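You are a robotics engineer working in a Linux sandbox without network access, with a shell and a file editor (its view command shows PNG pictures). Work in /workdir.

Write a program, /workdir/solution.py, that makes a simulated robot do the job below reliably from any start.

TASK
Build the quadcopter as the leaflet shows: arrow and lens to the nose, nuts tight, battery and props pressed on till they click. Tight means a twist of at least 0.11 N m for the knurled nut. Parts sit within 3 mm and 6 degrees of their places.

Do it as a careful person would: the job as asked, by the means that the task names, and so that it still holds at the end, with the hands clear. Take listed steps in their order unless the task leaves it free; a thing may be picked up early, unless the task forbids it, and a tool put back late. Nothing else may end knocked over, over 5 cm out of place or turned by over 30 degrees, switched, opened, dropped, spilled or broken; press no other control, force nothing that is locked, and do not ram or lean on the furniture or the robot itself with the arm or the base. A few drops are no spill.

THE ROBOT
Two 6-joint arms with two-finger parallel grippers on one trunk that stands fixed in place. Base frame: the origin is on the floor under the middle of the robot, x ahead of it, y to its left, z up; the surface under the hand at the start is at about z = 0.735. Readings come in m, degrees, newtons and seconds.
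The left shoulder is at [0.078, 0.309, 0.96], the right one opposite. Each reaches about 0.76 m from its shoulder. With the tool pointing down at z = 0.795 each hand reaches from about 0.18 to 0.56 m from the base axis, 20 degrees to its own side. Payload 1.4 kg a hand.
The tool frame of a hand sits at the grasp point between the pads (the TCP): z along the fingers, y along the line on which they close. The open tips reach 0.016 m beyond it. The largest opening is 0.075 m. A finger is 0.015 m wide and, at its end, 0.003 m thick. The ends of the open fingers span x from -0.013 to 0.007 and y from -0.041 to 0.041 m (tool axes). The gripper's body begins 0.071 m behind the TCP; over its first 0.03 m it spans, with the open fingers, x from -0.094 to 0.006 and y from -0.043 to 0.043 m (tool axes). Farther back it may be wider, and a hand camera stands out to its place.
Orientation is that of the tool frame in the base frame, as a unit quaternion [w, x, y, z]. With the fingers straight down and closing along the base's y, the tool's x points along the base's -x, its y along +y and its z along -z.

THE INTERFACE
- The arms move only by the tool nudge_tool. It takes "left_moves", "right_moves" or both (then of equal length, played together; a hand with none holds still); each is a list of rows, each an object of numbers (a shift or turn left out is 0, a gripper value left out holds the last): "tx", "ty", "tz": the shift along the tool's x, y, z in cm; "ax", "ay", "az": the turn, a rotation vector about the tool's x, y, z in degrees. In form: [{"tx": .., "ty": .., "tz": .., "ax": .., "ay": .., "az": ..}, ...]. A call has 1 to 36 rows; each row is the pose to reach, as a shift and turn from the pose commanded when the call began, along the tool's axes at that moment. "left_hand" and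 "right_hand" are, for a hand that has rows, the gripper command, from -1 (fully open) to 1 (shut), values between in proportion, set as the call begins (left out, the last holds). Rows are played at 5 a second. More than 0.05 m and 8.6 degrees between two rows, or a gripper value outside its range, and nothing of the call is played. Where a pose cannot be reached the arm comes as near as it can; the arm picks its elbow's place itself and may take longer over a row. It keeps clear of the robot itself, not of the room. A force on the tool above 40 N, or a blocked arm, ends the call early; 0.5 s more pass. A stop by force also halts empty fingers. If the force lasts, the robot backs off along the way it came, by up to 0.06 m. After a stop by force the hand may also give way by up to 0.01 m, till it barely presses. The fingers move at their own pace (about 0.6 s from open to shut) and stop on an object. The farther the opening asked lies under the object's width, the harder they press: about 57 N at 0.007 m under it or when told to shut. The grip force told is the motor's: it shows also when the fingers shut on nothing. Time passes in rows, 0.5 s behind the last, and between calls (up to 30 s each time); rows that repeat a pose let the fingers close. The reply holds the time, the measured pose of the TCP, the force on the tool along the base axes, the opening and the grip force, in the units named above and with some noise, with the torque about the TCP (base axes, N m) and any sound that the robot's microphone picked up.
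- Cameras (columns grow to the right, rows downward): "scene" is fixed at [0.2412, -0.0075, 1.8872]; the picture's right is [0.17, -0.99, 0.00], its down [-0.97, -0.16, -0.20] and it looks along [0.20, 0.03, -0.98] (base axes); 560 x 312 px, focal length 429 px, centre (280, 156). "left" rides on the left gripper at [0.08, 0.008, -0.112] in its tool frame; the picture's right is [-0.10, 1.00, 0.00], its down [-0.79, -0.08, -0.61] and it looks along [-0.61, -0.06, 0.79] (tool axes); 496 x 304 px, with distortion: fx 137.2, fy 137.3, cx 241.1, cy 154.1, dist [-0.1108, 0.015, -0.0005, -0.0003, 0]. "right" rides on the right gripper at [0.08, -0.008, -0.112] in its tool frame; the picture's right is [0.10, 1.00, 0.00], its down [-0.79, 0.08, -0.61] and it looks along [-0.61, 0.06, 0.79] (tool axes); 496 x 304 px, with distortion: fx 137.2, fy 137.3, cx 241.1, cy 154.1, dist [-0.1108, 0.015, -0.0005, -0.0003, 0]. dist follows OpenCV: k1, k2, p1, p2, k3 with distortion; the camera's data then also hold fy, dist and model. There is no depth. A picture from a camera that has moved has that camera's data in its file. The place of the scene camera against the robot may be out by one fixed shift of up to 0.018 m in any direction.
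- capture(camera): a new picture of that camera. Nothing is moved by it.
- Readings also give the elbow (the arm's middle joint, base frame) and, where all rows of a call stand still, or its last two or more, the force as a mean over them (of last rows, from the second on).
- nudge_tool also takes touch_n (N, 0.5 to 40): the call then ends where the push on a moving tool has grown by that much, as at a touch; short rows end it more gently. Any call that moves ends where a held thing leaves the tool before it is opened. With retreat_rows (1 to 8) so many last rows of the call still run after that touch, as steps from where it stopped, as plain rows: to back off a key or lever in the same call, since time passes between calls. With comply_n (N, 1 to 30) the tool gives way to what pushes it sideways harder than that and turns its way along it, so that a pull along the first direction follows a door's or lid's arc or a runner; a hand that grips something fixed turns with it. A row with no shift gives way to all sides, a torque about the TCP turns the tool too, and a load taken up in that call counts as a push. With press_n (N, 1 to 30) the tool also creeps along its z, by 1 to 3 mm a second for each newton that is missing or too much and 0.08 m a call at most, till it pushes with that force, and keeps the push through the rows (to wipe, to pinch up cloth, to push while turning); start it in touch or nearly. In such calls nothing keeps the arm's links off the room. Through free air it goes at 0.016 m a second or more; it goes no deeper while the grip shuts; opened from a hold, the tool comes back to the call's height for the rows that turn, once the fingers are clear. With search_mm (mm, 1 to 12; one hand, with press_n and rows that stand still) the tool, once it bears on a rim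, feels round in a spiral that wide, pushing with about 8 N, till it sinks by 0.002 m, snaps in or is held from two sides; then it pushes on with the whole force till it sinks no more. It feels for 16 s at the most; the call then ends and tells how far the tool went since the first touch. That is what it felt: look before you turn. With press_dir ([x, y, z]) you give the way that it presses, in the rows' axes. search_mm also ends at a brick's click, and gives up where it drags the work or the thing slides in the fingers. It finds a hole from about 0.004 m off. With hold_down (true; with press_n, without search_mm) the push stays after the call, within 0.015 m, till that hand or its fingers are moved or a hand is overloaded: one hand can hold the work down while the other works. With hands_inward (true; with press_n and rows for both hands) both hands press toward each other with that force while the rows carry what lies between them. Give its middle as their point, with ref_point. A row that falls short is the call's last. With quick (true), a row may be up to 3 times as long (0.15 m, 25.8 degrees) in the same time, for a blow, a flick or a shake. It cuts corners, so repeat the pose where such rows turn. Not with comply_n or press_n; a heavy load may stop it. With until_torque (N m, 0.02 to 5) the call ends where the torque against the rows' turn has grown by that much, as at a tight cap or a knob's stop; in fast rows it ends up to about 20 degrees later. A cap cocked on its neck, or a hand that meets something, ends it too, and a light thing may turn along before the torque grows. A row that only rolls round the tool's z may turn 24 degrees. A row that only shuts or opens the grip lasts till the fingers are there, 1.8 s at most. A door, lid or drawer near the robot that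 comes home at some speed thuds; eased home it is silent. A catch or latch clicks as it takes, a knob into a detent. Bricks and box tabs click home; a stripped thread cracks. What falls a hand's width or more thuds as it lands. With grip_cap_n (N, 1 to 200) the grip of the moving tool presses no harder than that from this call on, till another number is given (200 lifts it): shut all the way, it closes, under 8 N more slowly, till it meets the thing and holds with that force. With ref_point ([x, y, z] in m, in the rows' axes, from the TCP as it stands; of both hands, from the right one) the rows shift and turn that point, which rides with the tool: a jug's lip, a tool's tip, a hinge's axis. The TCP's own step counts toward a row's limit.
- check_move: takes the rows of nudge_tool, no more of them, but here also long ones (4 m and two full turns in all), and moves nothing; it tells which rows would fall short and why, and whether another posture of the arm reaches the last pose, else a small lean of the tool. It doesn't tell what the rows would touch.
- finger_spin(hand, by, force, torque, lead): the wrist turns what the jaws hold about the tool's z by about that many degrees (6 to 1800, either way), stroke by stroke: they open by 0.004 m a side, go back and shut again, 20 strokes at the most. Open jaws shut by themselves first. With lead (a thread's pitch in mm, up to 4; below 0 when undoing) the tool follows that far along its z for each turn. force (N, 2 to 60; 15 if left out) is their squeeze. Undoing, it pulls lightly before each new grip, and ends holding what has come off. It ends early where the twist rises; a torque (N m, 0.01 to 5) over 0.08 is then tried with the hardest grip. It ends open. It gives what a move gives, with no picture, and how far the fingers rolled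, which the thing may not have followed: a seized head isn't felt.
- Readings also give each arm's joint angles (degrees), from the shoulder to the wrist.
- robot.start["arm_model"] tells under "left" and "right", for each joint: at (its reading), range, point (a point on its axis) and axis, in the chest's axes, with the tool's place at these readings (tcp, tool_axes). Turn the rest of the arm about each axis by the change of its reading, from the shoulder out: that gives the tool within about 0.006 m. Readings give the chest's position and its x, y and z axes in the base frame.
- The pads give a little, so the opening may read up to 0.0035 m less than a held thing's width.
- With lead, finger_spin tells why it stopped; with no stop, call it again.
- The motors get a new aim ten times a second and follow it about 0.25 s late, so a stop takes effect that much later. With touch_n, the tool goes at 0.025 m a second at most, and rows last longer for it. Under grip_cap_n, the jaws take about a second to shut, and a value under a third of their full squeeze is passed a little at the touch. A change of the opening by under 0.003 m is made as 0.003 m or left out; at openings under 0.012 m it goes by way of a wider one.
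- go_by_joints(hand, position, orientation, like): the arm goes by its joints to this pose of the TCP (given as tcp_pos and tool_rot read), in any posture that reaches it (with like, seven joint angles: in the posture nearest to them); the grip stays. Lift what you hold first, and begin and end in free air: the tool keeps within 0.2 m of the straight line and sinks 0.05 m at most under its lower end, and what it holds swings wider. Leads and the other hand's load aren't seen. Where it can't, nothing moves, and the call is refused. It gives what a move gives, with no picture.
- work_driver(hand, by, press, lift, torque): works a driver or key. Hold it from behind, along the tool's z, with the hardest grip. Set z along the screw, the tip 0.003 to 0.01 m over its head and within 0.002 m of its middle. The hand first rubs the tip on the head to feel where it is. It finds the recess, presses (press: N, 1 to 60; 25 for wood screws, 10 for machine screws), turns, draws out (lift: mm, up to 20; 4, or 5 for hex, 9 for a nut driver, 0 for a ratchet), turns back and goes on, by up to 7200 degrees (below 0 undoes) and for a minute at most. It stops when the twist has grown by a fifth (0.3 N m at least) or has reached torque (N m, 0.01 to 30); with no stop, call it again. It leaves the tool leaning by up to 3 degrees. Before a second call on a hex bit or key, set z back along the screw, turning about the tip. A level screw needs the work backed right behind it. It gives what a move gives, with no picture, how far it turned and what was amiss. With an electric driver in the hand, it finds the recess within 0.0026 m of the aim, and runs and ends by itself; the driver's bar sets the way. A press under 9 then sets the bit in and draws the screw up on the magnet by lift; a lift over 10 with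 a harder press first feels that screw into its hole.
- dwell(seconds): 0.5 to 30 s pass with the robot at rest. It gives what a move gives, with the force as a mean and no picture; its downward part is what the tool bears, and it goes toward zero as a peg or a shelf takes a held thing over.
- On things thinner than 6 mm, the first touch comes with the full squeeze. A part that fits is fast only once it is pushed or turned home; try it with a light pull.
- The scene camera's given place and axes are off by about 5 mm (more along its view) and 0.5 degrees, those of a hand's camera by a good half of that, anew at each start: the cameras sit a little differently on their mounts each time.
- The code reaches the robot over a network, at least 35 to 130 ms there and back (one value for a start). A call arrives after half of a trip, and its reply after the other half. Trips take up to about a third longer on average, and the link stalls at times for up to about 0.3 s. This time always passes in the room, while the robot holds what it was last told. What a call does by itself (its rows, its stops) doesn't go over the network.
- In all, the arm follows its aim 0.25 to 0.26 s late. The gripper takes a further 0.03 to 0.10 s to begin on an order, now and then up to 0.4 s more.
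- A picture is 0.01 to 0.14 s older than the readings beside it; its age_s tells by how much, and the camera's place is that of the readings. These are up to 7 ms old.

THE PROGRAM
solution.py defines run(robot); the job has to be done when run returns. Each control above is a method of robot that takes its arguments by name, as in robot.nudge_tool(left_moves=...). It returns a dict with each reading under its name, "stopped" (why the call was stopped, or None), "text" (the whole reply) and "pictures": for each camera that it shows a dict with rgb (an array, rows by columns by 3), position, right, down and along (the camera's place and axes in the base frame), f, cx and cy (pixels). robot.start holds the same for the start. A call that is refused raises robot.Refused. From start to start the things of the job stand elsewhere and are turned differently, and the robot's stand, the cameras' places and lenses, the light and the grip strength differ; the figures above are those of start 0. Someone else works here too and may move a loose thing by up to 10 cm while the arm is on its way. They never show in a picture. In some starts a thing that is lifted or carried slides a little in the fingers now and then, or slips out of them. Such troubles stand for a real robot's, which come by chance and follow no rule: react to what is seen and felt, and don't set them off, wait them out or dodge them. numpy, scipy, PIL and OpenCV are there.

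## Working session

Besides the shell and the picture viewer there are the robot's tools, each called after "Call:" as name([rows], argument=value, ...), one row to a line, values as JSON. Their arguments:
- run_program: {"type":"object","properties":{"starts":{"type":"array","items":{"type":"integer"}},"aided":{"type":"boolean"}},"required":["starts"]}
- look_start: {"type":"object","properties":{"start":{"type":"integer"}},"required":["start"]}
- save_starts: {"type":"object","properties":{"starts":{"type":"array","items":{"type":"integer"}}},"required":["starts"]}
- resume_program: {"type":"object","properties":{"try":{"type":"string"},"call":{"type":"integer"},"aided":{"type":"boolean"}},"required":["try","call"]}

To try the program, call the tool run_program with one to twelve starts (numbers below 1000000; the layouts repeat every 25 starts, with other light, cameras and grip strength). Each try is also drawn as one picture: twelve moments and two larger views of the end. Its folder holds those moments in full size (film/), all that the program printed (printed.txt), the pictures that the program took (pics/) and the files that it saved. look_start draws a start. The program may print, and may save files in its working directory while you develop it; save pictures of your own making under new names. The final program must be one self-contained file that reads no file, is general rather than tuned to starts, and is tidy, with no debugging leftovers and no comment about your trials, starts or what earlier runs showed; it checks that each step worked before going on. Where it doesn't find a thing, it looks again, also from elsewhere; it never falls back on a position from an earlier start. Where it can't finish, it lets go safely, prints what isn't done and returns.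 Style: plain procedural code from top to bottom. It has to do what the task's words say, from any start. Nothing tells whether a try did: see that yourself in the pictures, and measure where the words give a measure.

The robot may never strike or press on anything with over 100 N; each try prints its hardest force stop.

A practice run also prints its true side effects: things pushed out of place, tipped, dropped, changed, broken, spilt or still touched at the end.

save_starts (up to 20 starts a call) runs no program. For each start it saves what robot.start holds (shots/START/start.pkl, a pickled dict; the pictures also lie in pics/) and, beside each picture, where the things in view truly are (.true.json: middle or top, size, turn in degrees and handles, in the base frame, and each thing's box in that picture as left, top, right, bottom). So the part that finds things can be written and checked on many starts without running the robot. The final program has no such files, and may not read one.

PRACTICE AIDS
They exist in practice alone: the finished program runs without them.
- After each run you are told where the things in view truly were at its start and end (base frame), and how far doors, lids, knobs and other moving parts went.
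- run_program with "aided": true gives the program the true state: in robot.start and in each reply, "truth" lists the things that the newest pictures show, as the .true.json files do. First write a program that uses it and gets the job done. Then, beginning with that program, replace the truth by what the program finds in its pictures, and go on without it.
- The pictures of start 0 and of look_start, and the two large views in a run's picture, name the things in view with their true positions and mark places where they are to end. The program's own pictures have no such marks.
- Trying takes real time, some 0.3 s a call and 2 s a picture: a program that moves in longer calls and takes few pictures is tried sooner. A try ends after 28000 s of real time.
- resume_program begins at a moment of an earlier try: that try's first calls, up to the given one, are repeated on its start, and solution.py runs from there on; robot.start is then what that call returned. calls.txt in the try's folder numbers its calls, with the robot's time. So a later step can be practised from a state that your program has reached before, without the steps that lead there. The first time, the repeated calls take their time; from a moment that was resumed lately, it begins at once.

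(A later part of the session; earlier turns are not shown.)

```bash
cd /workdir && cat src/k_spot.py src/l_plan.py
```

```text
LYING = {kind: [shifted(T, -carry(T, ANCHOR[kind][None])[0] * [1, 1, 0])
                for T in (rested(kind, pose(R=R)) for R in LOOKS[kind][3])] for kind in LOOKS}


def standing_about(name):
    """The shapes and poses of the other things that are known and not held."""
    return [(SHAPES[thing['kind']], thing['T']) for other, thing in THINGS.items()
            if other != name and thing['known'] and not thing['hand']]


def likely_spots(name, views, count):
    """Places on the table where the views show the part's telling colour."""
    colour = LOOKS[THINGS[name]['kind']][0]
    centre, cell, size = np.array([-0.01, 0, 0.008]), 0.003, (146, 426)
    if colour not in TINTS:
        return [STAND * [1, 1, 0]]
    total, weights = 0, 0.3
    for view in views:
        image, weight = ground_picture(view, centre, cell, size, standing_about(name))
        total, weights = total + tint_score(image, colour).clip(0) * weight, weights + weight
    scores = cv2.GaussianBlur(total / weights, (0, 0), 2) - 0.05
    return [ground_grid(centre, cell, size)[spot] * [1, 1, 0] for spot in peaks(scores, count, 8)]


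def best_views(views, point, count):
    """The views that show the ground round a point best."""
    worth = [ground_picture(view, point, 0.003, (16, 16), [])[1].mean() for view in views]
    return [views[i] for i in np.argsort(worth)[::-1][:count] if worth[i] > 0.25 * max(worth) > 0]


def refined(name, T, views, H):
    """The pose near T at which the part rests on the heights H and suits the views, and how well its edges do."""
    kind = THINGS[name]['kind']
    for spread in (spreads((2.5, 2.5, 1), (3, 3, 4)), spreads((1, 1, .5), (1.5, 1.5, 2))):
        if kind != 'clamp' or np.linalg.norm((T[:3, 3] - STAND)[:2]) > 0.012:
            T = rested(kind, T, H)
        L = lever(carry(T, SHAPES[kind]['middle'][None])[0], T[:3, 3])
        P, merit = L @ np.diag(spread ** 2) @ L.T, 0
        for view in views:
            scene = {**{key: value for key, value in view['scene'].items() if key not in THINGS},
                     **dict(enumerate(standing_about(name))), name: (SHAPES[kind], T)}
            S = np.diag(np.r_[spreads(.6, .5), .2] ** 2)
            S[:6, :6] += P
            fit = fit_outlines(view, scene, [name], S, ARMS[view['hand']]['errors'][SWELL])
            if fit and fit[2][0] > 6:
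                T = nudged(T, P @ np.linalg.solve(S, fit[0])[:6])
                P = P - P @ np.linalg.solve(np.eye(7) + fit[1] @ S, fit[1])[:6, :6] @ P
                merit += fit[2][0] * (fit[3][0] - 0.4) - fit[4] / 2
    return T, merit


def hole_shows(view, T):
    """By what share the middle of an upright nut's top is darker than the face round it."""
    spots = np.mgrid[-1:2, -1:2].reshape(2, -1).T[:, None] + np.r_[[(0, 0)], ring(0, 0, 4.8, 12)]
    level = sample(view['image'], project(view, carry(T, np.insert(spots, 2, 12, -1) * MM)))[..., :2].mean(-1)
    return np.clip(1 - level[:, 0] / (level[:, 1:].min(1) + 0.01), 0.1, 0.3).max()


def likeness(name, T, views):
    """How well the views show the part at T: the score, and its share of a perfect one."""
    shape = SHAPES[THINGS[name]['kind']]
    middle, cell = carry(T, shape['middle'][None])[0], 0.0012
    size, score, whole = fft.next_fast_len(int(2.6 * shape['radius'] / cell) + 16), 0, 3
    for view in views:
        scores, (perfect,) = match(shape, [T], [view], middle, cell, size + size % 2, standing_about(name))
        own = best_shifts(scores, cell, 0.0018)[0][0]
        score += own * (0.5 + 3.3 * hole_shows(view, T) if THINGS[name]['kind'] == 'nut' and lean(T) < 30 else 1)
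        whole += perfect
    return score, score / whole


def may_balance(kind, T, H):
    """Whether a part lies so near to an edge of the board that it may or may not have tipped over it."""
    ground = height_at(H, carry(T, SKIN[kind]))
    return bool(ground.min() < 0 and ground.max() == 0 and gap_between(rested(kind, T, H), T)[1] > 8)


def poses_at(name, spot, views, reach, H):
    """Tries every way that the part can lie within reach of a spot; gives its likeness and pose, the best first."""
    kind = THINGS[name]['kind']
    shape, symmetry = SHAPES[kind], LOOKS[kind][2]
    views = best_views(views, spot, 3)
    if not views:
        return []
    extent = np.linalg.norm(shape['points'] - ANCHOR[kind], axis=1).max()
    cell, step = np.clip(extent / 16, 0.0012, 0.0028), np.clip(0.7 / extent, 6, 15)
    size = 2 * fft.next_fast_len(int((1.15 * extent + reach) / cell) + 4)
    ground = shifted(np.eye(4), spot + UP * min(height_at(H, spot), 0))
    if kind == 'clamp':
        ground[2, 3] = 0.005
    found = []
    for lying in LYING[kind]:
        poses = ground @ pose(R=turn(2, np.arange(0, symmetry, step))) @ lying
        scores, perfect = match(shape, poses, views, carry(poses[0], ANCHOR[kind][None])[0], cell, size,
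                                standing_about(name))
        scores, shifts = best_shifts(scores, cell, reach)
        tops = (scores >= np.roll(scores, 1)) & (scores >= np.roll(scores, -1))
        tops = [i for i in np.argsort(-scores) if tops[i]][:4 if kind in ('autopilot', 'camera') else 2]
        found += [(scores[i], shifted(poses[i], shifts[i])) for i in tops]
    least = max(0.75 * max(score for score, _ in found), 0)
    found = [refined(name, T, views, ground) for score, T in found if score > least
             for ground in [H] + [None] * may_balance(kind, T, H)]
    found = [(likeness(name, T, views), T, merit) for T, merit in found]
    found.sort(key=lambda f: -(0.12 * f[0][0] + f[2] * (kind != 'nut')) * (1 + 0.1 * f[1][2, 2]))
    return [(share, T) for (_, share), T, _ in found]


def note_lying(name, T):
    """Takes a loose part to be at T; one that stands on level ground is known to touch it all round."""
    put(name, T, spreads(1, 2))
    rest = rested(THINGS[name]['kind'], T, heights([name]))
    if lean(rest) < 0.2 and lean(T) < 5 and min(abs(rest[2, 3]), abs(rest[2, 3] - TABLE_TOP)) < 0.0003:
        learn(thing_slopes(name)[2:5], twist_between(T, rest)[2:5], spreads(.15, .25)[2:5])


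def find_parts(views):
    """Looks in the views for every part whose place is not known; tells whether all are known now."""
    for kind in LOOKS:
        missing = [name for name, thing in THINGS.items() if thing['kind'] == kind and not thing['known']]
        tried = []
        while missing:
            name, H = missing.pop(0), heights()
            outcomes = [(likeness(name, T, best_views(views, T[:3, 3], 3))[1], T) for _, T in tried]
            for spot in likely_spots(name, views, 6):
                if all(np.linalg.norm(spot - other) > 0.012 for other, _ in tried) and all(o[0] < 0.4 for o in outcomes):
                    for share, T in poses_at(name, spot, views, LOOKS[kind][1] * MM, H)[:1]:
                        tried.append((spot, T))
                        outcomes.append((share, T))
            share, T = max(outcomes, key=lambda o: o[0], default=(0, None))
            if share > 0.2:
                note_lying(name, T)
    return all(thing['known'] for thing in THINGS.values())


def look_round(point, hand=None):
    """Pictures of a place from two sides, by the hand that is nearer to it unless one is given."""
    hand = hand or ('left' if carry(inverse(WORLD['stand']), point[None])[0, 1] > 0 else 'right')
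    views, maps = [], terrain()
    for swing in (30, -30):
        q = viewing_angles(hand, point * [1, 1, 0], 0.09, maps, swing, 15)
        if q is not None and travel(hand, q, maps):
            views.append(look(hand))
    return views


def find_again(name):
    """Forgets where a part is and looks for it: near its last place first, then everywhere and from close by."""
    thing = THINGS[name]
    last = carry(place_of(name), ANCHOR[thing['kind']][None])[0]
    thing.update(known=False, hand=None, placed=False)
    if thing.get('seen'):
        find_parts(look_round(last))
    for shift in (0.02, -0.04):
        if not thing['known']:
            views = survey(shift)
            find_parts(views)
            for spot in likely_spots(name, views, 3):
                if not thing['known']:
                    find_parts(look_round(spot))
    return thing['known']


# ---------------------------------------------------------------- planning how to take a part and where to put it

def spun(p, degrees):
    return pose(R=turn(2, degrees)) @ pose(np.array(p) * MM)


def placed(p, degrees=0):
    return pose(np.array(p) * MM, turn(2, degrees))


def circuit_holds(width):
    return [(spun((x, 0, 3.6), a), width, (30, -3, 4), abs(x) / 100 + (abs(x) > 12))
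            for x in (-15, -12, -6, 0, 6, 12, 15) for a in (0, 90)]


# Ways to hold each kind: the middle between the pads (they close along its y), the width there, how far from that
# middle the fingertips may go sideways, down and up (mm), and a cost.
PROP_HOLDS = ([(placed((0, 0, 8.5), a), 14.4, (6.6, -7, 10), abs(a) / 200) for a in range(-45, 46, 15)]
              + [(placed((0, 0, 11), a), 14.4, (6.6, low, 8), cost) for a in range(60, 121, 15)
                 for low, cost in ((-3.4, .4), (-2, 1.5))]
              + [(placed((0, 0, 4), a), 14.4, (6.6, -3, 2.5), 1.5) for a in (-30, 0, 30)]
              + [(pose((0, 0, 10 * MM), turn(0, 90)), 20, (30, -6.6, 6.6), 1)])
HOLDS = {
    'arm': [(placed((x, 0, 2.5)), 16, (30, -2, 2.5), abs(x - 25) / 100) for x in (-18, -3, 12, 25, 40, 55)]
    + [(placed((ARM_LENGTH, 0, z), a), 28, (13, low, 14), cost) for a in range(0, 180, 15)
       for z, low, cost in ((16, -8.5, 2.5), (19.5, -8, 4))],
    'clamp': [(spun((x, 0, 1.5), a), width, (30, low, 2), cost + (low > -2) * .2) for low in (-1, -3.5)
              for x, width, cost, turns in [(36, 13.4, .3, range(45, 360, 90))] + [(x, 46, 0, (0, 90)) for x in (-8, 0, 8)]
              for a in turns],
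    'driver': circuit_holds(44),
    'camera': [(placed((0, 0, 15.5)), 20, (12, -7, 7), 0), (placed((-5.5, 0, 15.5), 90), 31, (9, -7, 7), .5)],
    'autopilot': circuit_holds(41),
    'deck': [(placed((x, 0, 27.5)), 44, (30, -9, 9), abs(x) / 100) for x in (-6, 0, 6)]
    + [(placed((0, y, 34), 90), 27.8, (9, -4.3, 9), 2) for y in (-17.9, 17.9)]
    + [(placed((x, y, 27.5), 90), 19, (7, -9, 9), 6) for x in (-29, 29) for y in (-34, 34)],
    'nut': [(placed((0, 0, z), a), 16.5, (7.6, low, 11 - z), cost) for a in range(0, 180, 15)
            for z, low, cost in ((7.5, -6, 0), (9, -3, 1))]
    + [(pose((0, 0, 6 * MM), turn(0, 90)), 12, (7, -7, 7), 1)],
    'battery': [(placed((x, 0, 20)), 32, (30, -8, 7), (x / 25) ** 2) for x in (-27, -18, -9, 0, 9, 18, 27)],
    'green prop': PROP_HOLDS, 'orange prop': PROP_HOLDS}
# Where each kind belongs, by what steps it may be turned there, and how high above that it is still free (mm).
SEATS = {
    'arm': ([spun((STUD * 2 ** .5, 0, 3), a) for a in (45, -45, 135, -135)], 360, STUD_TOP - 3),
    'clamp': ([placed((0, 0, 8))], 90, STUD_TOP - 8),
    'driver': ([placed((0, 0, 11))], 90, POST_TOP - 11),
    'camera': ([placed((-59, 0, 3))], 360, 6.3),
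    'autopilot': ([placed((0, 0, 19))], 360, POST_TOP - 19),
    'deck': ([placed((0, 0, 11))], 360, STUD_TOP - 11),
    'nut': ([spun((STUD, STUD, 40), a) for a in (0, -90, 90, 180)], 15, STUD_TOP - 40),
    'battery': ([placed((0, 0, 40))], 180, 9),
    'green prop': ([spun((MOTOR * 2 ** .5, 0, 27.2), a) for a in (45, -135)], 15, SHAFT_TOP - 27.2),
    'orange prop': ([spun((MOTOR * 2 ** .5, 0, 27.2), a) for a in (-45, 135)], 15, SHAFT_TOP - 27.2)}
CARRIERS = {**dict.fromkeys(KIT, 'frame'), 'battery': 'deck', 'green prop': 'arm', 'orange prop': 'arm'}
CLIPPED = ('battery', 'green prop', 'orange prop')
TIP_CORNERS = np.array([[-4.5, 0, 16], [5.8, 0, 16]]) * MM
GRASPS = {}


def site_distances():
    """For each cell of the table: how many mm it lies from where the frame and the motor arms come to be."""
    free = np.ones(MAP_SIZE, np.uint8)
    for kind, T in [('frame', np.eye(4))] + [('arm', seat) for seat in SEATS['arm'][0]]:
        free[top_heights(SHAPES[kind], T)[0]] = 0
    return cv2.distanceTransform(free, cv2.DIST_L2, 5)


FROM_SITE = site_distances()


def grasps_for(kind):
    """Tool poses in the part's frame at which the fingers meet it only with their pads; their widths and costs."""
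    if kind not in GRASPS:
        found = []
        R = np.concatenate([turn(1, np.r_[-180:180:5, -62.5, 62.5]) @ turn(2, roll) @ DOWN for roll in (0, 180)])
        for middle, width, limits, cost in HOLDS[kind]:
            (sideways, low, high), ahead, p = np.array(limits) * MM, R[:, :, 2], -R @ PAD
            tips, way = carry(pose(p, R), TIP_CORNERS), np.sign(ahead[:, :1].round(2))
            p[:, 0] -= way[:, 0] * ((tips[..., 0] * way).max(1) - sideways).clip(0)
            p[:, 2] += np.where(ahead[:, 2] < 0.2, (low - tips[..., 2].min(1)).clip(0), (high - tips[..., 2].max(1)).clip(None, 0))
            G = middle @ pose(p, R)
            x, y, z = np.moveaxis(carry(inverse(G), SKIN[kind]) / MM, -1, 0)
            back, front, thick = (np.interp(z, FINGER_LEVELS, v) for v in FINGER_SIZES)
            beside = abs(y) - width / 2
            met = (x > back - 1) & (x < front + 1) & (z < 17) & ((beside > 0.9) & (beside < 6 + thick) | (z < -58))
            found += [(T, width * MM, cost) for T in G[~met.any(1)]]
        GRASPS[kind] = [np.array(column) for column in zip(*found)]
    return GRASPS[kind]


def carrier_of(kind, seat):
    """The fitted part that bears a seat."""
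    return min((name for name, thing in THINGS.items() if thing['placed'] and thing['kind'] == CARRIERS[kind]),
               key=lambda name: np.linalg.norm((THINGS[name]['seat'] - seat)[:2, 3]), default='frame')


def seat_now(kind, seat):
    """Where a seat of the leaflet is at present, since the frame has play in its jig."""
    carrier = THINGS[carrier_of(kind, seat)]
    return carrier['T'] @ inverse(carrier['seat']) @ seat


def free_seats(kind):
    """The poses in which one more part of a kind may end, and their costs: far ones first, props along their arms."""
    seats, step, _ = SEATS[kind]
    taken = [thing['seat'][:3, 3] for thing in THINGS.values() if thing['kind'] == kind and thing['placed']]
    options = [(seat, a) for seat in seats if not any(np.allclose(seat[:3, 3], p) for p in taken)
               for a in range(0, 360, step)]
    near = np.array([seat[0, 3] < max(other[0, 3] for other, _ in options) - 0.02 for seat, _ in options])
    costs = 0.3 * abs(np.sin(np.radians([a for _, a in options]))) * ('prop' in kind) + near * (0.4 if kind == 'nut' else 15)
    return [seat @ placed((0, 0, 0), a) for seat, a in options], costs


def free_ground(maps):
    """Points of the board with nothing near them."""
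    ground = np.mgrid[-0.19:0.15:0.02, -0.4:0.41:0.02, 0:1].reshape(3, -1).T
    return ground[height_at(maps[16], ground) == 0]


def free_spots(name, maps):
    """Level places on the board to set a part down; the poses in which it is let go, and which place each leads to."""
    kind, rng = THINGS[name]['kind'], np.random.default_rng(0)
    edge = cv2.dilate(((heights([name]) < 0) | (FROM_SITE < 24)).astype(np.uint8), np.ones((9, 9)))
    ground, upright = free_ground(maps), lean(place_of(name)) < 40
    rests, releases, leads_to = [], [], []
    for lying in LYING[kind][:1 if upright else 3]:
        poses = pose(ground[rng.integers(len(ground), size=4000)], turn(2, rng.uniform(0, 360, 4000))) @ lying
        points = carry(poses, SKIN[kind][::7])
        poses = poses[((height_at(maps[8], points) <= 0) & (height_at(edge, points) == 0)).all(1)]
        from_robot = abs(carry(inverse(WORLD['stand']), poses[:, :3, 3]) - [0.3, 0, 0])
        poses = poses[np.argsort(from_robot[:, 0] + 0.7 * from_robot[:, 1] + rng.uniform(0, 0.25, len(poses)))]
        poses = poses[:400 if upright else 130]
        for tip in (0,) if upright else (0, -14, 14, -26, 26):
            tipped = poses @ pose(R=turn(0, tip))
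            lowest = carry(tipped[:1], SKIN[kind])[..., 2].min(initial=1)
            releases += [(T, abs(tip) / 40) for T in shifted(tipped, -lowest * UP)]
            leads_to += range(len(rests), len(rests) + len(poses))
        rests += list(poses)
    return releases, leads_to, rests


def reach_costs(hand, tools, rise, care=0.3, push=0.0):
    """For tool poses: what it costs to work there and that much higher; endless where the arm cannot.

    A stretched elbow is unsteady and a slanted hand is weak, which counts as the work needs care or a push.
    """
    costs, slant = np.full(tools.shape[:-2], np.inf), 180 - lean(tools)
    camera = tools @ np.r_[0.082, 0, -0.114, 1]
    some = (slant < 63.5) & ((camera[..., 2] > 0.019) | (camera[..., 0] < -0.29)) & wrist_over_table(tools)
    q = readings_for(hand, tools[some])
    room, stretch = spare(q), np.clip((85 - q[:, 2]) / 50, 0, 1)
    room[room > 3] = np.minimum(room[room > 3], spare(readings_for(hand, shifted(tools[some][room > 3], rise * UP))))
    cost = (slant[some] / 60) ** 2 * (0.6 + push) + 3 / np.maximum(room, 3) + care * stretch ** 2
    costs[some] = np.where(room > 3, cost, np.inf)
    return costs


def room_costs(maps, tools, widths, putting):
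    """What it costs that the open hand comes close to other things, or would be held up some mm short by them."""
    costs = np.full(len(tools), np.inf)
    tight = 3 if putting else 1.2
    levels = [(1, 4, 3.5, 4), (1, 5, tight, 1.2), (2, 6, tight, .5), (2, 8, .6, .2), (4, 10, .6, 0)]
    for mm, gap, short, cost in [(1, 4, 9, 12), (1, 4, 6, 8)] * putting + levels:
        costs[headroom(maps, tools, widths + (min(gap, 5) if putting else gap) * MM, mm) > -short * MM] = cost
    return costs


def skewed(tools, degrees):
    """Tool poses turned about the upright line through their pads."""
    pads = carry(tools, PAD[None])[..., 0, :]
    return pose(pads, turn(2, degrees)) @ pose(-pads) @ tools


def skew_width(width, degrees):
    """The opening that a part needs when it lies askew between the fingers."""
    a = np.radians(abs(degrees))
    return np.minimum(width / np.cos(a) + 0.03 * np.tan(a), OPEN - 0.005)


def plan(name, aside=False, skew=0):
    """The first move of the cheapest way to get a part to a seat, setting it down between if need be or if told to.

    With a skew the jaws meet the part turned by so many degrees, and bring it round as they shut.
    """
    kind, holder = THINGS[name]['kind'], THINGS[name]['hand']
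    maps, (ideals, seat_costs) = terrain([name]), free_seats(kind)
    seats = np.array([seat_now(kind, seat) for seat in ideals])
    G, widths, own_costs = grasps_for(kind)
    for failed, width in THINGS[name].get('failed', []):
        others = inverse(failed) @ G
        alike = (np.linalg.norm(others[:, :3, 3], axis=1) < 0.012) & (others.trace(0, 1, 2) > 3.9)
        own_costs = own_costs + 1.5 * alike + 0.4 * (widths == width)
    if holder:
        G, widths = np.r_[G, [inverse(THINGS[name]['T'])]], np.r_[widths, THINGS[name]['width']]
        own_costs = np.r_[own_costs, 0]
    places, extras, leads_to = np.r_[[place_of(name)], seats], np.r_[np.inf, seat_costs], list(range(len(seats) + 1))
    rise, push = (SEATS[kind][2] + 8) * MM, 3.0 * (kind in CLIPPED)
    costs = np.array([np.r_[reach_costs(hand, places[:1, None] @ G, 0.02),
                            reach_costs(hand, seats[:, None] @ G, rise, 1.5, push)] for hand in SIDE])
    costs[:, 1:] += 4 * (abs(G[:, 1, 1]) < 0.6) * ('prop' in kind)
    for p, T in enumerate(places):
        some = np.nonzero(np.isfinite(costs[:, p]).any(0))[0]
        costs[:, p, some] += room_costs(maps, T @ G[some], widths[some], p > 0) + own_costs[some] * (1 if p else 0.3)
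    if skew:
        picks = skewed(places[0] @ G, skew)
        room = room_costs(terrain(), picks, skew_width(widths, skew), False)
        costs[:, 0] = [reach_costs(hand, picks, 0.02) + room + own_costs for hand in SIDE]
    if holder:
        costs[:, 0] = np.inf
        costs[list(SIDE).index(holder), 0, -1] = 0
    ends, checked, best = costs, len(places), None
    for steps in (1, 2, 3):
        if steps == 2:
            releases, rest_numbers, rests = free_spots(name, maps)
            if not rests:
                break
            leads_to += [len(places) + len(releases) + i for i in rest_numbers + list(range(len(rests)))]
            places = np.r_[places, [T for T, _ in releases], rests]
            extras = np.r_[extras, [cost for _, cost in releases], np.full(len(rests), np.inf)]
        useful = np.nonzero(np.isfinite(ends).any((0, 1)) | (steps == 3) & (np.arange(len(G)) % 2 == 0))[0]
        if not len(useful):
            continue
        costs, seen = np.zeros((2, len(places), len(useful)), np.float32), set()
        costs[:, :checked] = ends[..., useful]
        for some in np.array_split(np.arange(checked, len(places)), 100):
            costs[:, some] = [reach_costs(hand, places[some, None] @ G[useful], 0.02) + 0.3 * own_costs[useful]
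                              for hand in SIDE]
        for _ in range(150):
            moves, worth = cheapest_moves(costs, extras, 3 * (lean(places) > 40), np.array(leads_to), checked, steps, aside)
            visits = {(p, g) for _, g, *pair in moves for p in pair if p >= checked} - seen
            if not visits:
                break
            for p, _ in visits:
                some = np.nonzero(np.isfinite(costs[:, p]).any(0))[0]
                costs[:, p, some] += room_costs(maps, places[p] @ G[useful[some]], widths[useful[some]], False)
                seen |= {(p, g) for g in some}
        if moves and not visits and (best is None or worth < best['cost']):
            h, g, _, p = moves[0]
            best = {'cost': worth, 'hand': list(SIDE)[h], 'grasp': G[useful[g]], 'width': widths[useful[g]],
                    'to': places[p], 'seat': ideals[p - 1] if p < checked else None, 'steps': len(moves),
                    'skew': skew}
        if best and best['cost'] < steps + 1.9:
            break
    return best


def cheapest_moves(costs, extras, risks, leads_to, seat_count, steps, aside):
    """At most so many moves (hand, grasp, from, to) that lead from place 0 to a seat, and their whole cost.

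    The extras are the costs of putting a part at each place, the risks those of going from there straight to a seat.
    """
    is_seat, tables = np.arange(len(extras)) < seat_count, []
    still = np.where(is_seat, 0, np.inf)
    for step in range(steps):
        last = step == steps - 1
        onward = np.where(is_seat & (aside and last), np.inf, extras + still[leads_to]).astype(np.float32)
        seating, resting = (part.min(1, initial=np.inf) for part in np.split(costs + onward[:, None], [seat_count], 1))
        tables.append((onward, seating, resting))
        if not last:
            least = [(costs + putting[:, None]).min((0, 2)) for putting in (seating, resting)]
            still = np.where(is_seat, 0, 1 + np.minimum(least[0] + risks, least[1]))
    moves, p, worth = [], 0, None
    for onward, seating, resting in tables[::-1]:
        whole = 1 + costs[:, p] + np.minimum(seating + risks[p], resting)
        worth = worth or whole.min()
        if np.isfinite(worth) and not 0 < p < seat_count:
            h, g = np.unravel_index(whole.argmin(), whole.shape)
            moves.append((h, g, p, (costs[h, :, g] + onward + risks[p] * is_seat).argmin()))
            p = leads_to[moves[-1][3]]
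    return moves, worth
```

```bash
cd /workdir && cat src/m_skill.py
```

```text
# ---------------------------------------------------------------- taking and setting down

def above(hand, T, height):
    return risen(hand, readings_for(hand, T), height)


def descend(hand, T, start, end):
    """Goes over to the upright line through the tool pose T and down it, between two heights above T."""
    heights_passed = np.linspace(start, end, 2 + int(abs(start - end) / 0.006))
    first = 3 if tool_pose(hand)[2, 3] - T[2, 3] < start - 0.002 else 1
    return follow(hand, [above(hand, T, h) for h in np.r_[[start] * first, heights_passed[1:]]])


def turn_wrist(hand, step):
    """Turns some joints by small angles, each with a run-up from its higher side, and leaves the others at rest."""
    q, raising = ARMS[hand]['q'], np.where(joint_slopes(hand, ARMS[hand]['q'])[2] < 0, -1, 1)
    run_up = np.where(step != 0, step + 1.5 * raising, 0)
    return follow(hand, [q + run_up] * 2 + list(np.linspace(q + run_up, q + step, 4)[1:]))


def turn_shoulder(hand, rise, firmness=0.0):
    """Raises or lowers the hand by the shoulder alone, with that many degrees to spare against friction."""
    q = ARMS[hand]['q']
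    step = np.eye(6)[1] * (rise / joint_slopes(hand, q)[2, 1] - np.sign(rise) * firmness)
    return follow(hand, list(np.linspace(q, q + step, 3 + int(abs(step[1]) / 0.3))[1:]))


def joint_steps(hand, now, goal):
    """The turns of shoulder and wrist that bring a pose riding with the tool to the goal's place and heading.

    Also gives how many mm each of these turns makes up for.
    """
    J, rows, joints, step = slopes_at(hand, now[:3, 3]), [0, 1, 2, 5], [1, 3, 4, 5], np.zeros(6)
    step[joints] = np.linalg.solve(J[np.ix_(rows, joints)], twist_between(now, goal)[rows])
    return step, abs(step) * np.r_[0, 0, 0, np.linalg.norm(J[:2, 3:5], axis=0) / MM, 0.7]


def widest_gap(maps, T, width):
    """By how much more than a part's width the jaws can open at a tool pose."""
    shut = min(headroom(maps, T, width + 5 * MM, 1), 0)
    return next((mm for mm in (16, 12, 9, 7) if width + mm * MM <= OPEN
                 and headroom(maps, T, width + mm * MM, 2) > shut - 0.001), 5) * MM


def is_there(name, view):
    """Whether a close view shows the part as it is believed to lie; if it clearly lies otherwise, that is noted.

    Glare can hide much of a part, so less is asked of the view each time that the part had to be found again.
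    """
    thing = THINGS[name]
    kind, T = thing['kind'], thing['T']
    share = view['fits'].get(name, (0, 0, 0))[1]
    if share > 0.55 and T[2, 3] > 0.022 and lean(T) < 20:
        return True
    found = poses_at(name, carry(T, ANCHOR[kind][None])[0] * [1, 1, 0], [view], 0.012, heights([name]))
    mine = likeness(name, T, [view])[1]
    dbg('there?', view['fits'].get(name, (0,))[0], share, mine, [(s, lean(F), gap_between(F, T)) for s, F in found[:1]])
    if found and found[0][0] > max(mine + 0.06, 0.35):
        spread = WORLD['spread'].copy()
        note_lying(name, found[0][1])
        if take_in(view['hand'], view, [name], max(share - 0.1, 0.6))[1] >= max(share - 0.1, 0.6):
            return False
        thing['T'], WORLD['spread'] = T, spread
    thing['known'] = min(share, (share + mine) / 1.45) > 0.5 - 0.1 * thing.get('doubted', 0)
    thing['doubted'] = 0 if thing['known'] else thing.get('doubted', 0) + 1
    return thing['known']


def is_held(name):
    """Whether the jaws are still as wide as the part; if not, it is lost."""
    thing = THINGS[name]
    if thing['hand'] and ARMS[thing['hand']]['opening'] < min(thing['width'] - 0.0045, 0.01):
        dbg(name, 'is not between the fingers')
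        hand_over(name, None)
        thing['known'] = False
    return bool(thing['hand'])


def reach_down(hand, aim, height, to_ground=False):
    """Lowers open jaws from a height to a tool pose; tells whether nothing has held them up."""
    descend(hand, aim, height, -0.002 * to_ground)
    for _ in range(3):
        miss = twist_between(tool_pose(hand), aim)
        dbg('down', miss * TW, felt_force(hand), ARMS[hand]['q'])
        if np.hypot(*miss[:2]) < 0.003 and -0.0017 < miss[2] < 0.002:
            break
        descend(hand, shifted(aim, miss[:3] * 0.5), 0.008, -0.002 * to_ground)
    return tool_pose(hand)[2, 3] < aim[2, 3] + 0.0047


def grip(hand, width):
    """Shuts the jaws gently and then hard; tells whether they have come down to that width."""
    set_jaws(hand, 0, grip_cap_n=10)
    play(hand, [ARMS[hand]['command']] * 2, grip_cap_n=200, **{hand + '_hand': 1})
    if ARMS[hand]['opening'] > width + 0.0015:
        set_jaws(hand, 0)
    return ARMS[hand]['opening'] < width + 0.0015


def open_and_rise(hand, opening, rise):
    """Opens the jaws, but not so far that they wedge between other things, and goes straight up."""
    set_jaws(hand, opening)
    if ARMS[hand]['opening'] < opening - 0.0015:
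        dbg('the fingers are hemmed in')
        set_jaws(hand, ARMS[hand]['opening'] - 0.0008)
    follow(hand, rising(hand, ARMS[hand]['q'], rise, 8))


def take(name, move):
    """Takes a part with the planned grasp; tells whether it is held that way."""
    hand, grasp, skew, width = move['hand'], move['grasp'], move['skew'], skew_width(move['width'], move['skew'])
    thing, maps = THINGS[name], terrain([name])
    aim = skewed(thing['T'] @ grasp, skew)
    gap = widest_gap(maps, aim, width)
    if not travel(hand, above(hand, aim, 0.06), **{hand + '_hand': grip_value(width + gap)}):
        return False
    view = look(hand)
    if not is_there(name, view):
        return False
    descend(hand, skewed(thing['T'] @ grasp, skew), 0.055, 0.02)
    thing['wary'] = look(hand)['fits'][name][1] < 0.55 * view['fits'][name][1] and not thing.get('wary')
    if thing['wary']:
        return False
    aim = skewed(thing['T'] @ grasp, skew)
    if not (reach_down(hand, aim, 0.016, headroom(maps, aim, width, 1) < 0.0016) and grip(hand, move['width'])):
        dbg('the fingers have met something beside', name)
        open_and_rise(hand, width + gap, 0.04)
        thing.setdefault('failed', []).append((grasp, move['width']))
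        return False
    thing['T'] = aim @ inverse(grasp)
    loosen(thing['slot'], spreads(0, (0, 0, skew / 4)))
    hand_over(name, hand)
    thing.update({'width': move['width'], 'just taken': True})
    middle = carry(thing['T'] @ grasp, PAD[None])[0]
    loosen_about(name, PAD, spreads((.3, 3, .3), (1.5, .7, 1.5)))
    A = np.zeros((1, UNKNOWNS))
    A[0, thing['slot']:thing['slot'] + 6] = lever(thing['T'][:3, 3], middle)[1]
    learn(A, -middle[1:2], [0.0002])
    follow(hand, rising(hand, ARMS[hand]['q'], 0.035))
    if not is_held(name):
        thing.setdefault('failed', []).append((grasp, move['width']))
        return False
    share = look(hand)['fits'][name][1]
    dbg('lifted', WORLD['views'][-1]['fits'][name], ARMS[hand]['opening'] / MM, gap_between(inverse(thing['T']), grasp))
    return share > 0.5 and np.less(gap_between(inverse(thing['T']), grasp), 5).all()


def let_go(name, hand, rise=0.05):
    thing, gap = THINGS[name], widest_gap(terrain(), tool_pose(hand), THINGS[name]['width'])
    hand_over(name, None)
    loosen(thing['slot'], spreads(1, 1.5))
    open_and_rise(hand, thing['width'] + gap, rise)


def set_down(name, T):
    """Sets a held part down at a free place and notes how it has come to lie."""
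    thing = THINGS[name]
    hand, aim = thing['hand'], T @ inverse(thing['T'])
    if travel(hand, above(hand, aim, 0.025)) and is_held(name):
        descend(hand, aim, 0.022, -0.002)
        let_go(name, hand, 0.06)
        note_lying(name, rested(thing['kind'], thing['T'], heights([name])))
        loosen(thing['slot'], spreads((1.5, 1.5, 0), (0, 0, 3)))
        is_there(name, look(hand))


# ---------------------------------------------------------------- fitting a held part

# Where to try, in turn: along the camera's view, which is the least sure way, and across it.
TRIES = np.array([(0, 0), (-1.1, 0), (1.1, 0), (0, 0), (-.6, 1), (-.6, -1), (-2.3, 0), (2.3, 0), (.8, 1), (.8, -1)]) * MM
# Half the length and width of what first bears on the studs or the cradle (mm).
FEET = {**dict.fromkeys(KIT, (0, 0)), 'clamp': (STUD, STUD), 'deck': (STUD, STUD), 'driver': (POST, POST),
        'autopilot': (POST, POST), 'camera': (10, 10), 'battery': (14, 16)}


def pushing(slopes, force=-UP):
    """By how much the joints' commands must lead for a point with these slopes to push with a force, or 1 N down."""
    return np.degrees(force @ slopes[:3]) / STIFFNESS


def goal_of(name, mm=0.0):
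    """The pose in which a part is to end, or so far above it."""
    return shifted(seat_now(THINGS[name]['kind'], THINGS[name]['seat']), mm * MM * UP)


def height_over(name, goal):
    return place_of(name)[2, 3] - goal[2, 3]


def aim_at(name, top):
    """From just above, sets the wrist so that the shoulder alone will lower a held part through the pose top.

    Tells whether that could be done by small turns.
    """
    hand, lag = THINGS[name]['hand'], np.zeros(6)
    for i in range(8):
        step, worth = joint_steps(hand, place_of(name), top)
        if abs(step[3:]).max() > 7:
            break
        if height_over(name, top) < 0.0025:
            turn_shoulder(hand, 0.005 - height_over(name, top), 0.15 * i)
        elif worth.max() < 0.4 + 0.05 * i:
            break
        else:
            wanted, moving = ARMS[hand]['q'] + step, worth > 0.3
            turn_wrist(hand, (step + lag) * moving)
            lag += 0.4 * (wanted - ARMS[hand]['q']) * moving
    dbg('  tuned', i, worth[3:], twist_between(top, place_of(name)) * TW)
    return joint_steps(hand, place_of(name), top)[1].max() < 2.5


def is_in_line(name):
    """Whether a part is on the way that leads down into its seat."""
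    miss = twist_between(goal_of(name), place_of(name))
    return miss[2] < (SEATS[THINGS[name]['kind']][2] + 2) * MM and np.hypot(*miss[:2]) < 0.01


def slide_down(name, patience):
    """Lowers a part that has entered toward its seat, shaking it so many times at a place where it sticks."""
    hand, stuck = THINGS[name]['hand'], 0
    while stuck <= patience and is_held(name):
        goal = goal_of(name)
        height = height_over(name, goal)
        if height < (0.0018 if stuck else 0.001) or not is_in_line(name):
            return
        shake = spun((1, 0, 0), 90 * stuck)[:3, 3] * (stuck > 0)
        aim = goal @ pose(shake, turn(2, 1.5 * (-1) ** stuck * (stuck > 0))) @ inverse(THINGS[name]['T'])
        descend(hand, aim, height - 0.002, max(height - 0.012, -0.003) - 0.001 * stuck)
        dbg('   down', twist_between(goal, place_of(name)) * TW, felt_force(hand))
        stuck = 0 if height_over(name, goal) < height - 0.002 else stuck + 1


def note_blocked(name, top):
    """A held part that cannot be lowered lies with its lowest corner on what it should enter."""
    T, (x, y) = place_of(name), FEET[THINGS[name]['kind']]
    corner = min(carry(T, np.array([(*p, 0) for p in oblong(-x, x, -y, y)]) * MM), key=lambda p: p[2])
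    if abs(top[2, 3] - corner[2]) < 0.004:
        learn((lever(T[:3, 3], corner) @ thing_slopes(name))[2:3], [top[2, 3] - corner[2]], [0.0007])


def loosen_motor_arm(prop, degrees):
    """The motor arm that bears a prop's seat may have swung about its holes, and the prop too if it is on."""
    motor_arm = carrier_of(THINGS[prop]['kind'], THINGS[prop]['seat'])
    pivot = carry(THINGS[motor_arm]['T'], np.array([[-HOLE_PITCH / 4 * MM, 0, 0]]))[0]
    loosen_together([motor_arm] + [prop] * THINGS[prop]['placed'], pivot, spreads((.15, .15, 0), (0, 0, degrees)))


def hover_over(name, depth):
    """Brings a held part to just above where it enters its seat, with a look on the way; tells whether it is still held."""
    thing = THINGS[name]
    hand = thing['hand']
    if 'prop' in thing['kind']:
        jostle(0.3, 0.5)
        loosen_motor_arm(name, 1)
    if travel(hand, above(hand, goal_of(name, depth) @ inverse(thing['T']), 0.025)) and is_held(name):
        look(hand)
        dbg('over', WORLD['views'][-1]['fits'][name], WORLD['views'][-1]['fits']['board'], twist_between(goal_of(name, depth), place_of(name)) * TW, ARMS[hand]['q'])
        descend(hand, goal_of(name, depth) @ inverse(thing['T']), 0.022, 0.006)
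        return is_held(name)
    return False


def has_entered(name, top):
    """Whether a held part has sunk below the pose top, and not beside what it should enter."""
    miss = place_of(name)[:3, 3] - top[:3, 3]
    return miss[2] < -0.003 and np.hypot(*miss[:2]) < 0.0065


def rubbing_ways(name):
    """The level steps of a held part for a degree of the first joint, and for one of the wrist that lifts it."""
    J = slopes_at(THINGS[name]['hand'], place_of(name)[:3, 3])
    return J[:3, 0] * [1, 1, 0], J[:3, 3] * [1, 1, 0] * np.sign(J[2, 3])


def rub(name, top, middle):
    """Rubs a part that bears on a shaft from side to side of a middle, while the wrist swings it on, till it sinks."""
    hand = THINGS[name]['hand']
    arm, J, (across, onward) = ARMS[hand], slopes_at(hand, top[:3, 3]), rubbing_ways(name)
    lead, degree = SLACK + 2 * pushing(J), np.linalg.norm(across)
    command, drag = arm['q'] + lead, 0.4
    centre = arm['q'][0] - (place_of(name)[:3, 3] - middle) @ across / degree ** 2
    for i in range(22):
        side, ahead = (-1) ** i, (place_of(name) - top)[:3, 3] @ unit(onward)
        if height_over(name, top) < -0.003 or ahead > 0.004 or not is_held(name):
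            break
        command[0] = centre + side * (0.0042 / degree + drag)
        command[1] = arm['q'][1] + lead[1] + friction_band(hand, arm['q'])[1]
        command[3] += 0.22 * np.sign(J[2, 3])
        play(hand, [(arm['command'] + command) / 2] + [command.copy()] * 2)
        reached = side * (place_of(name)[:3, 3] - middle) @ across / degree
        drag = np.clip(drag + 0.6 * (0.0042 - reached) / degree, 0.15, 1.3)
        dbg('    rub', reached / MM * side, (place_of(name) - top)[:3, 3] @ unit(onward) / MM, height_over(name, top) / MM, drag, felt_force(hand))
    play(hand, [arm['q'] + SLACK] * 2)


def insert(name):
    """Brings a held part over its seat and into it, trying round about if need be; tells whether it has entered."""
    hand, kind, astray = THINGS[name]['hand'], THINGS[name]['kind'], True
    for i, offset in enumerate(TRIES):
        if astray and not hover_over(name, SEATS[kind][2]):
            return False
        view, top = look(hand), goal_of(name, SEATS[kind][2])
        dbg(' seen', view['fits'][name], view['fits']['board'], offset)
        aim = shifted(top, turn(2, heading(top[:3, 3] - view['T'][:3, 3]))[:, :2] @ offset)
        astray = not aim_at(name, shifted(aim, -0.003 * unit(rubbing_ways(name)[1])) if 'prop' in kind and i else aim)
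        if astray:
            set_command(hand)
            continue
        for firmness in (0.3, 0.8):
            if is_held(name) and height_over(name, top) > -0.003:
                turn_shoulder(hand, -height_over(name, top) - 0.005, firmness)
                dbg('  dipped', twist_between(top, place_of(name)) * TW, felt_force(hand))
        if is_held(name) and height_over(name, top) > 0.005:
            dbg('something else is in the way')
            return False
        if is_held(name) and height_over(name, top) > -0.003:
            note_blocked(name, top)
            if 'prop' in kind:
                rub(name, goal_of(name, SEATS[kind][2]), aim[:3, 3])
        if not is_held(name) or has_entered(name, top):
            return is_held(name)
        turn_shoulder(hand, 0.005 - height_over(name, top), 0.1)
        astray = 'prop' in kind or lean(inverse(top) @ place_of(name)) > 2.2
    return False
```

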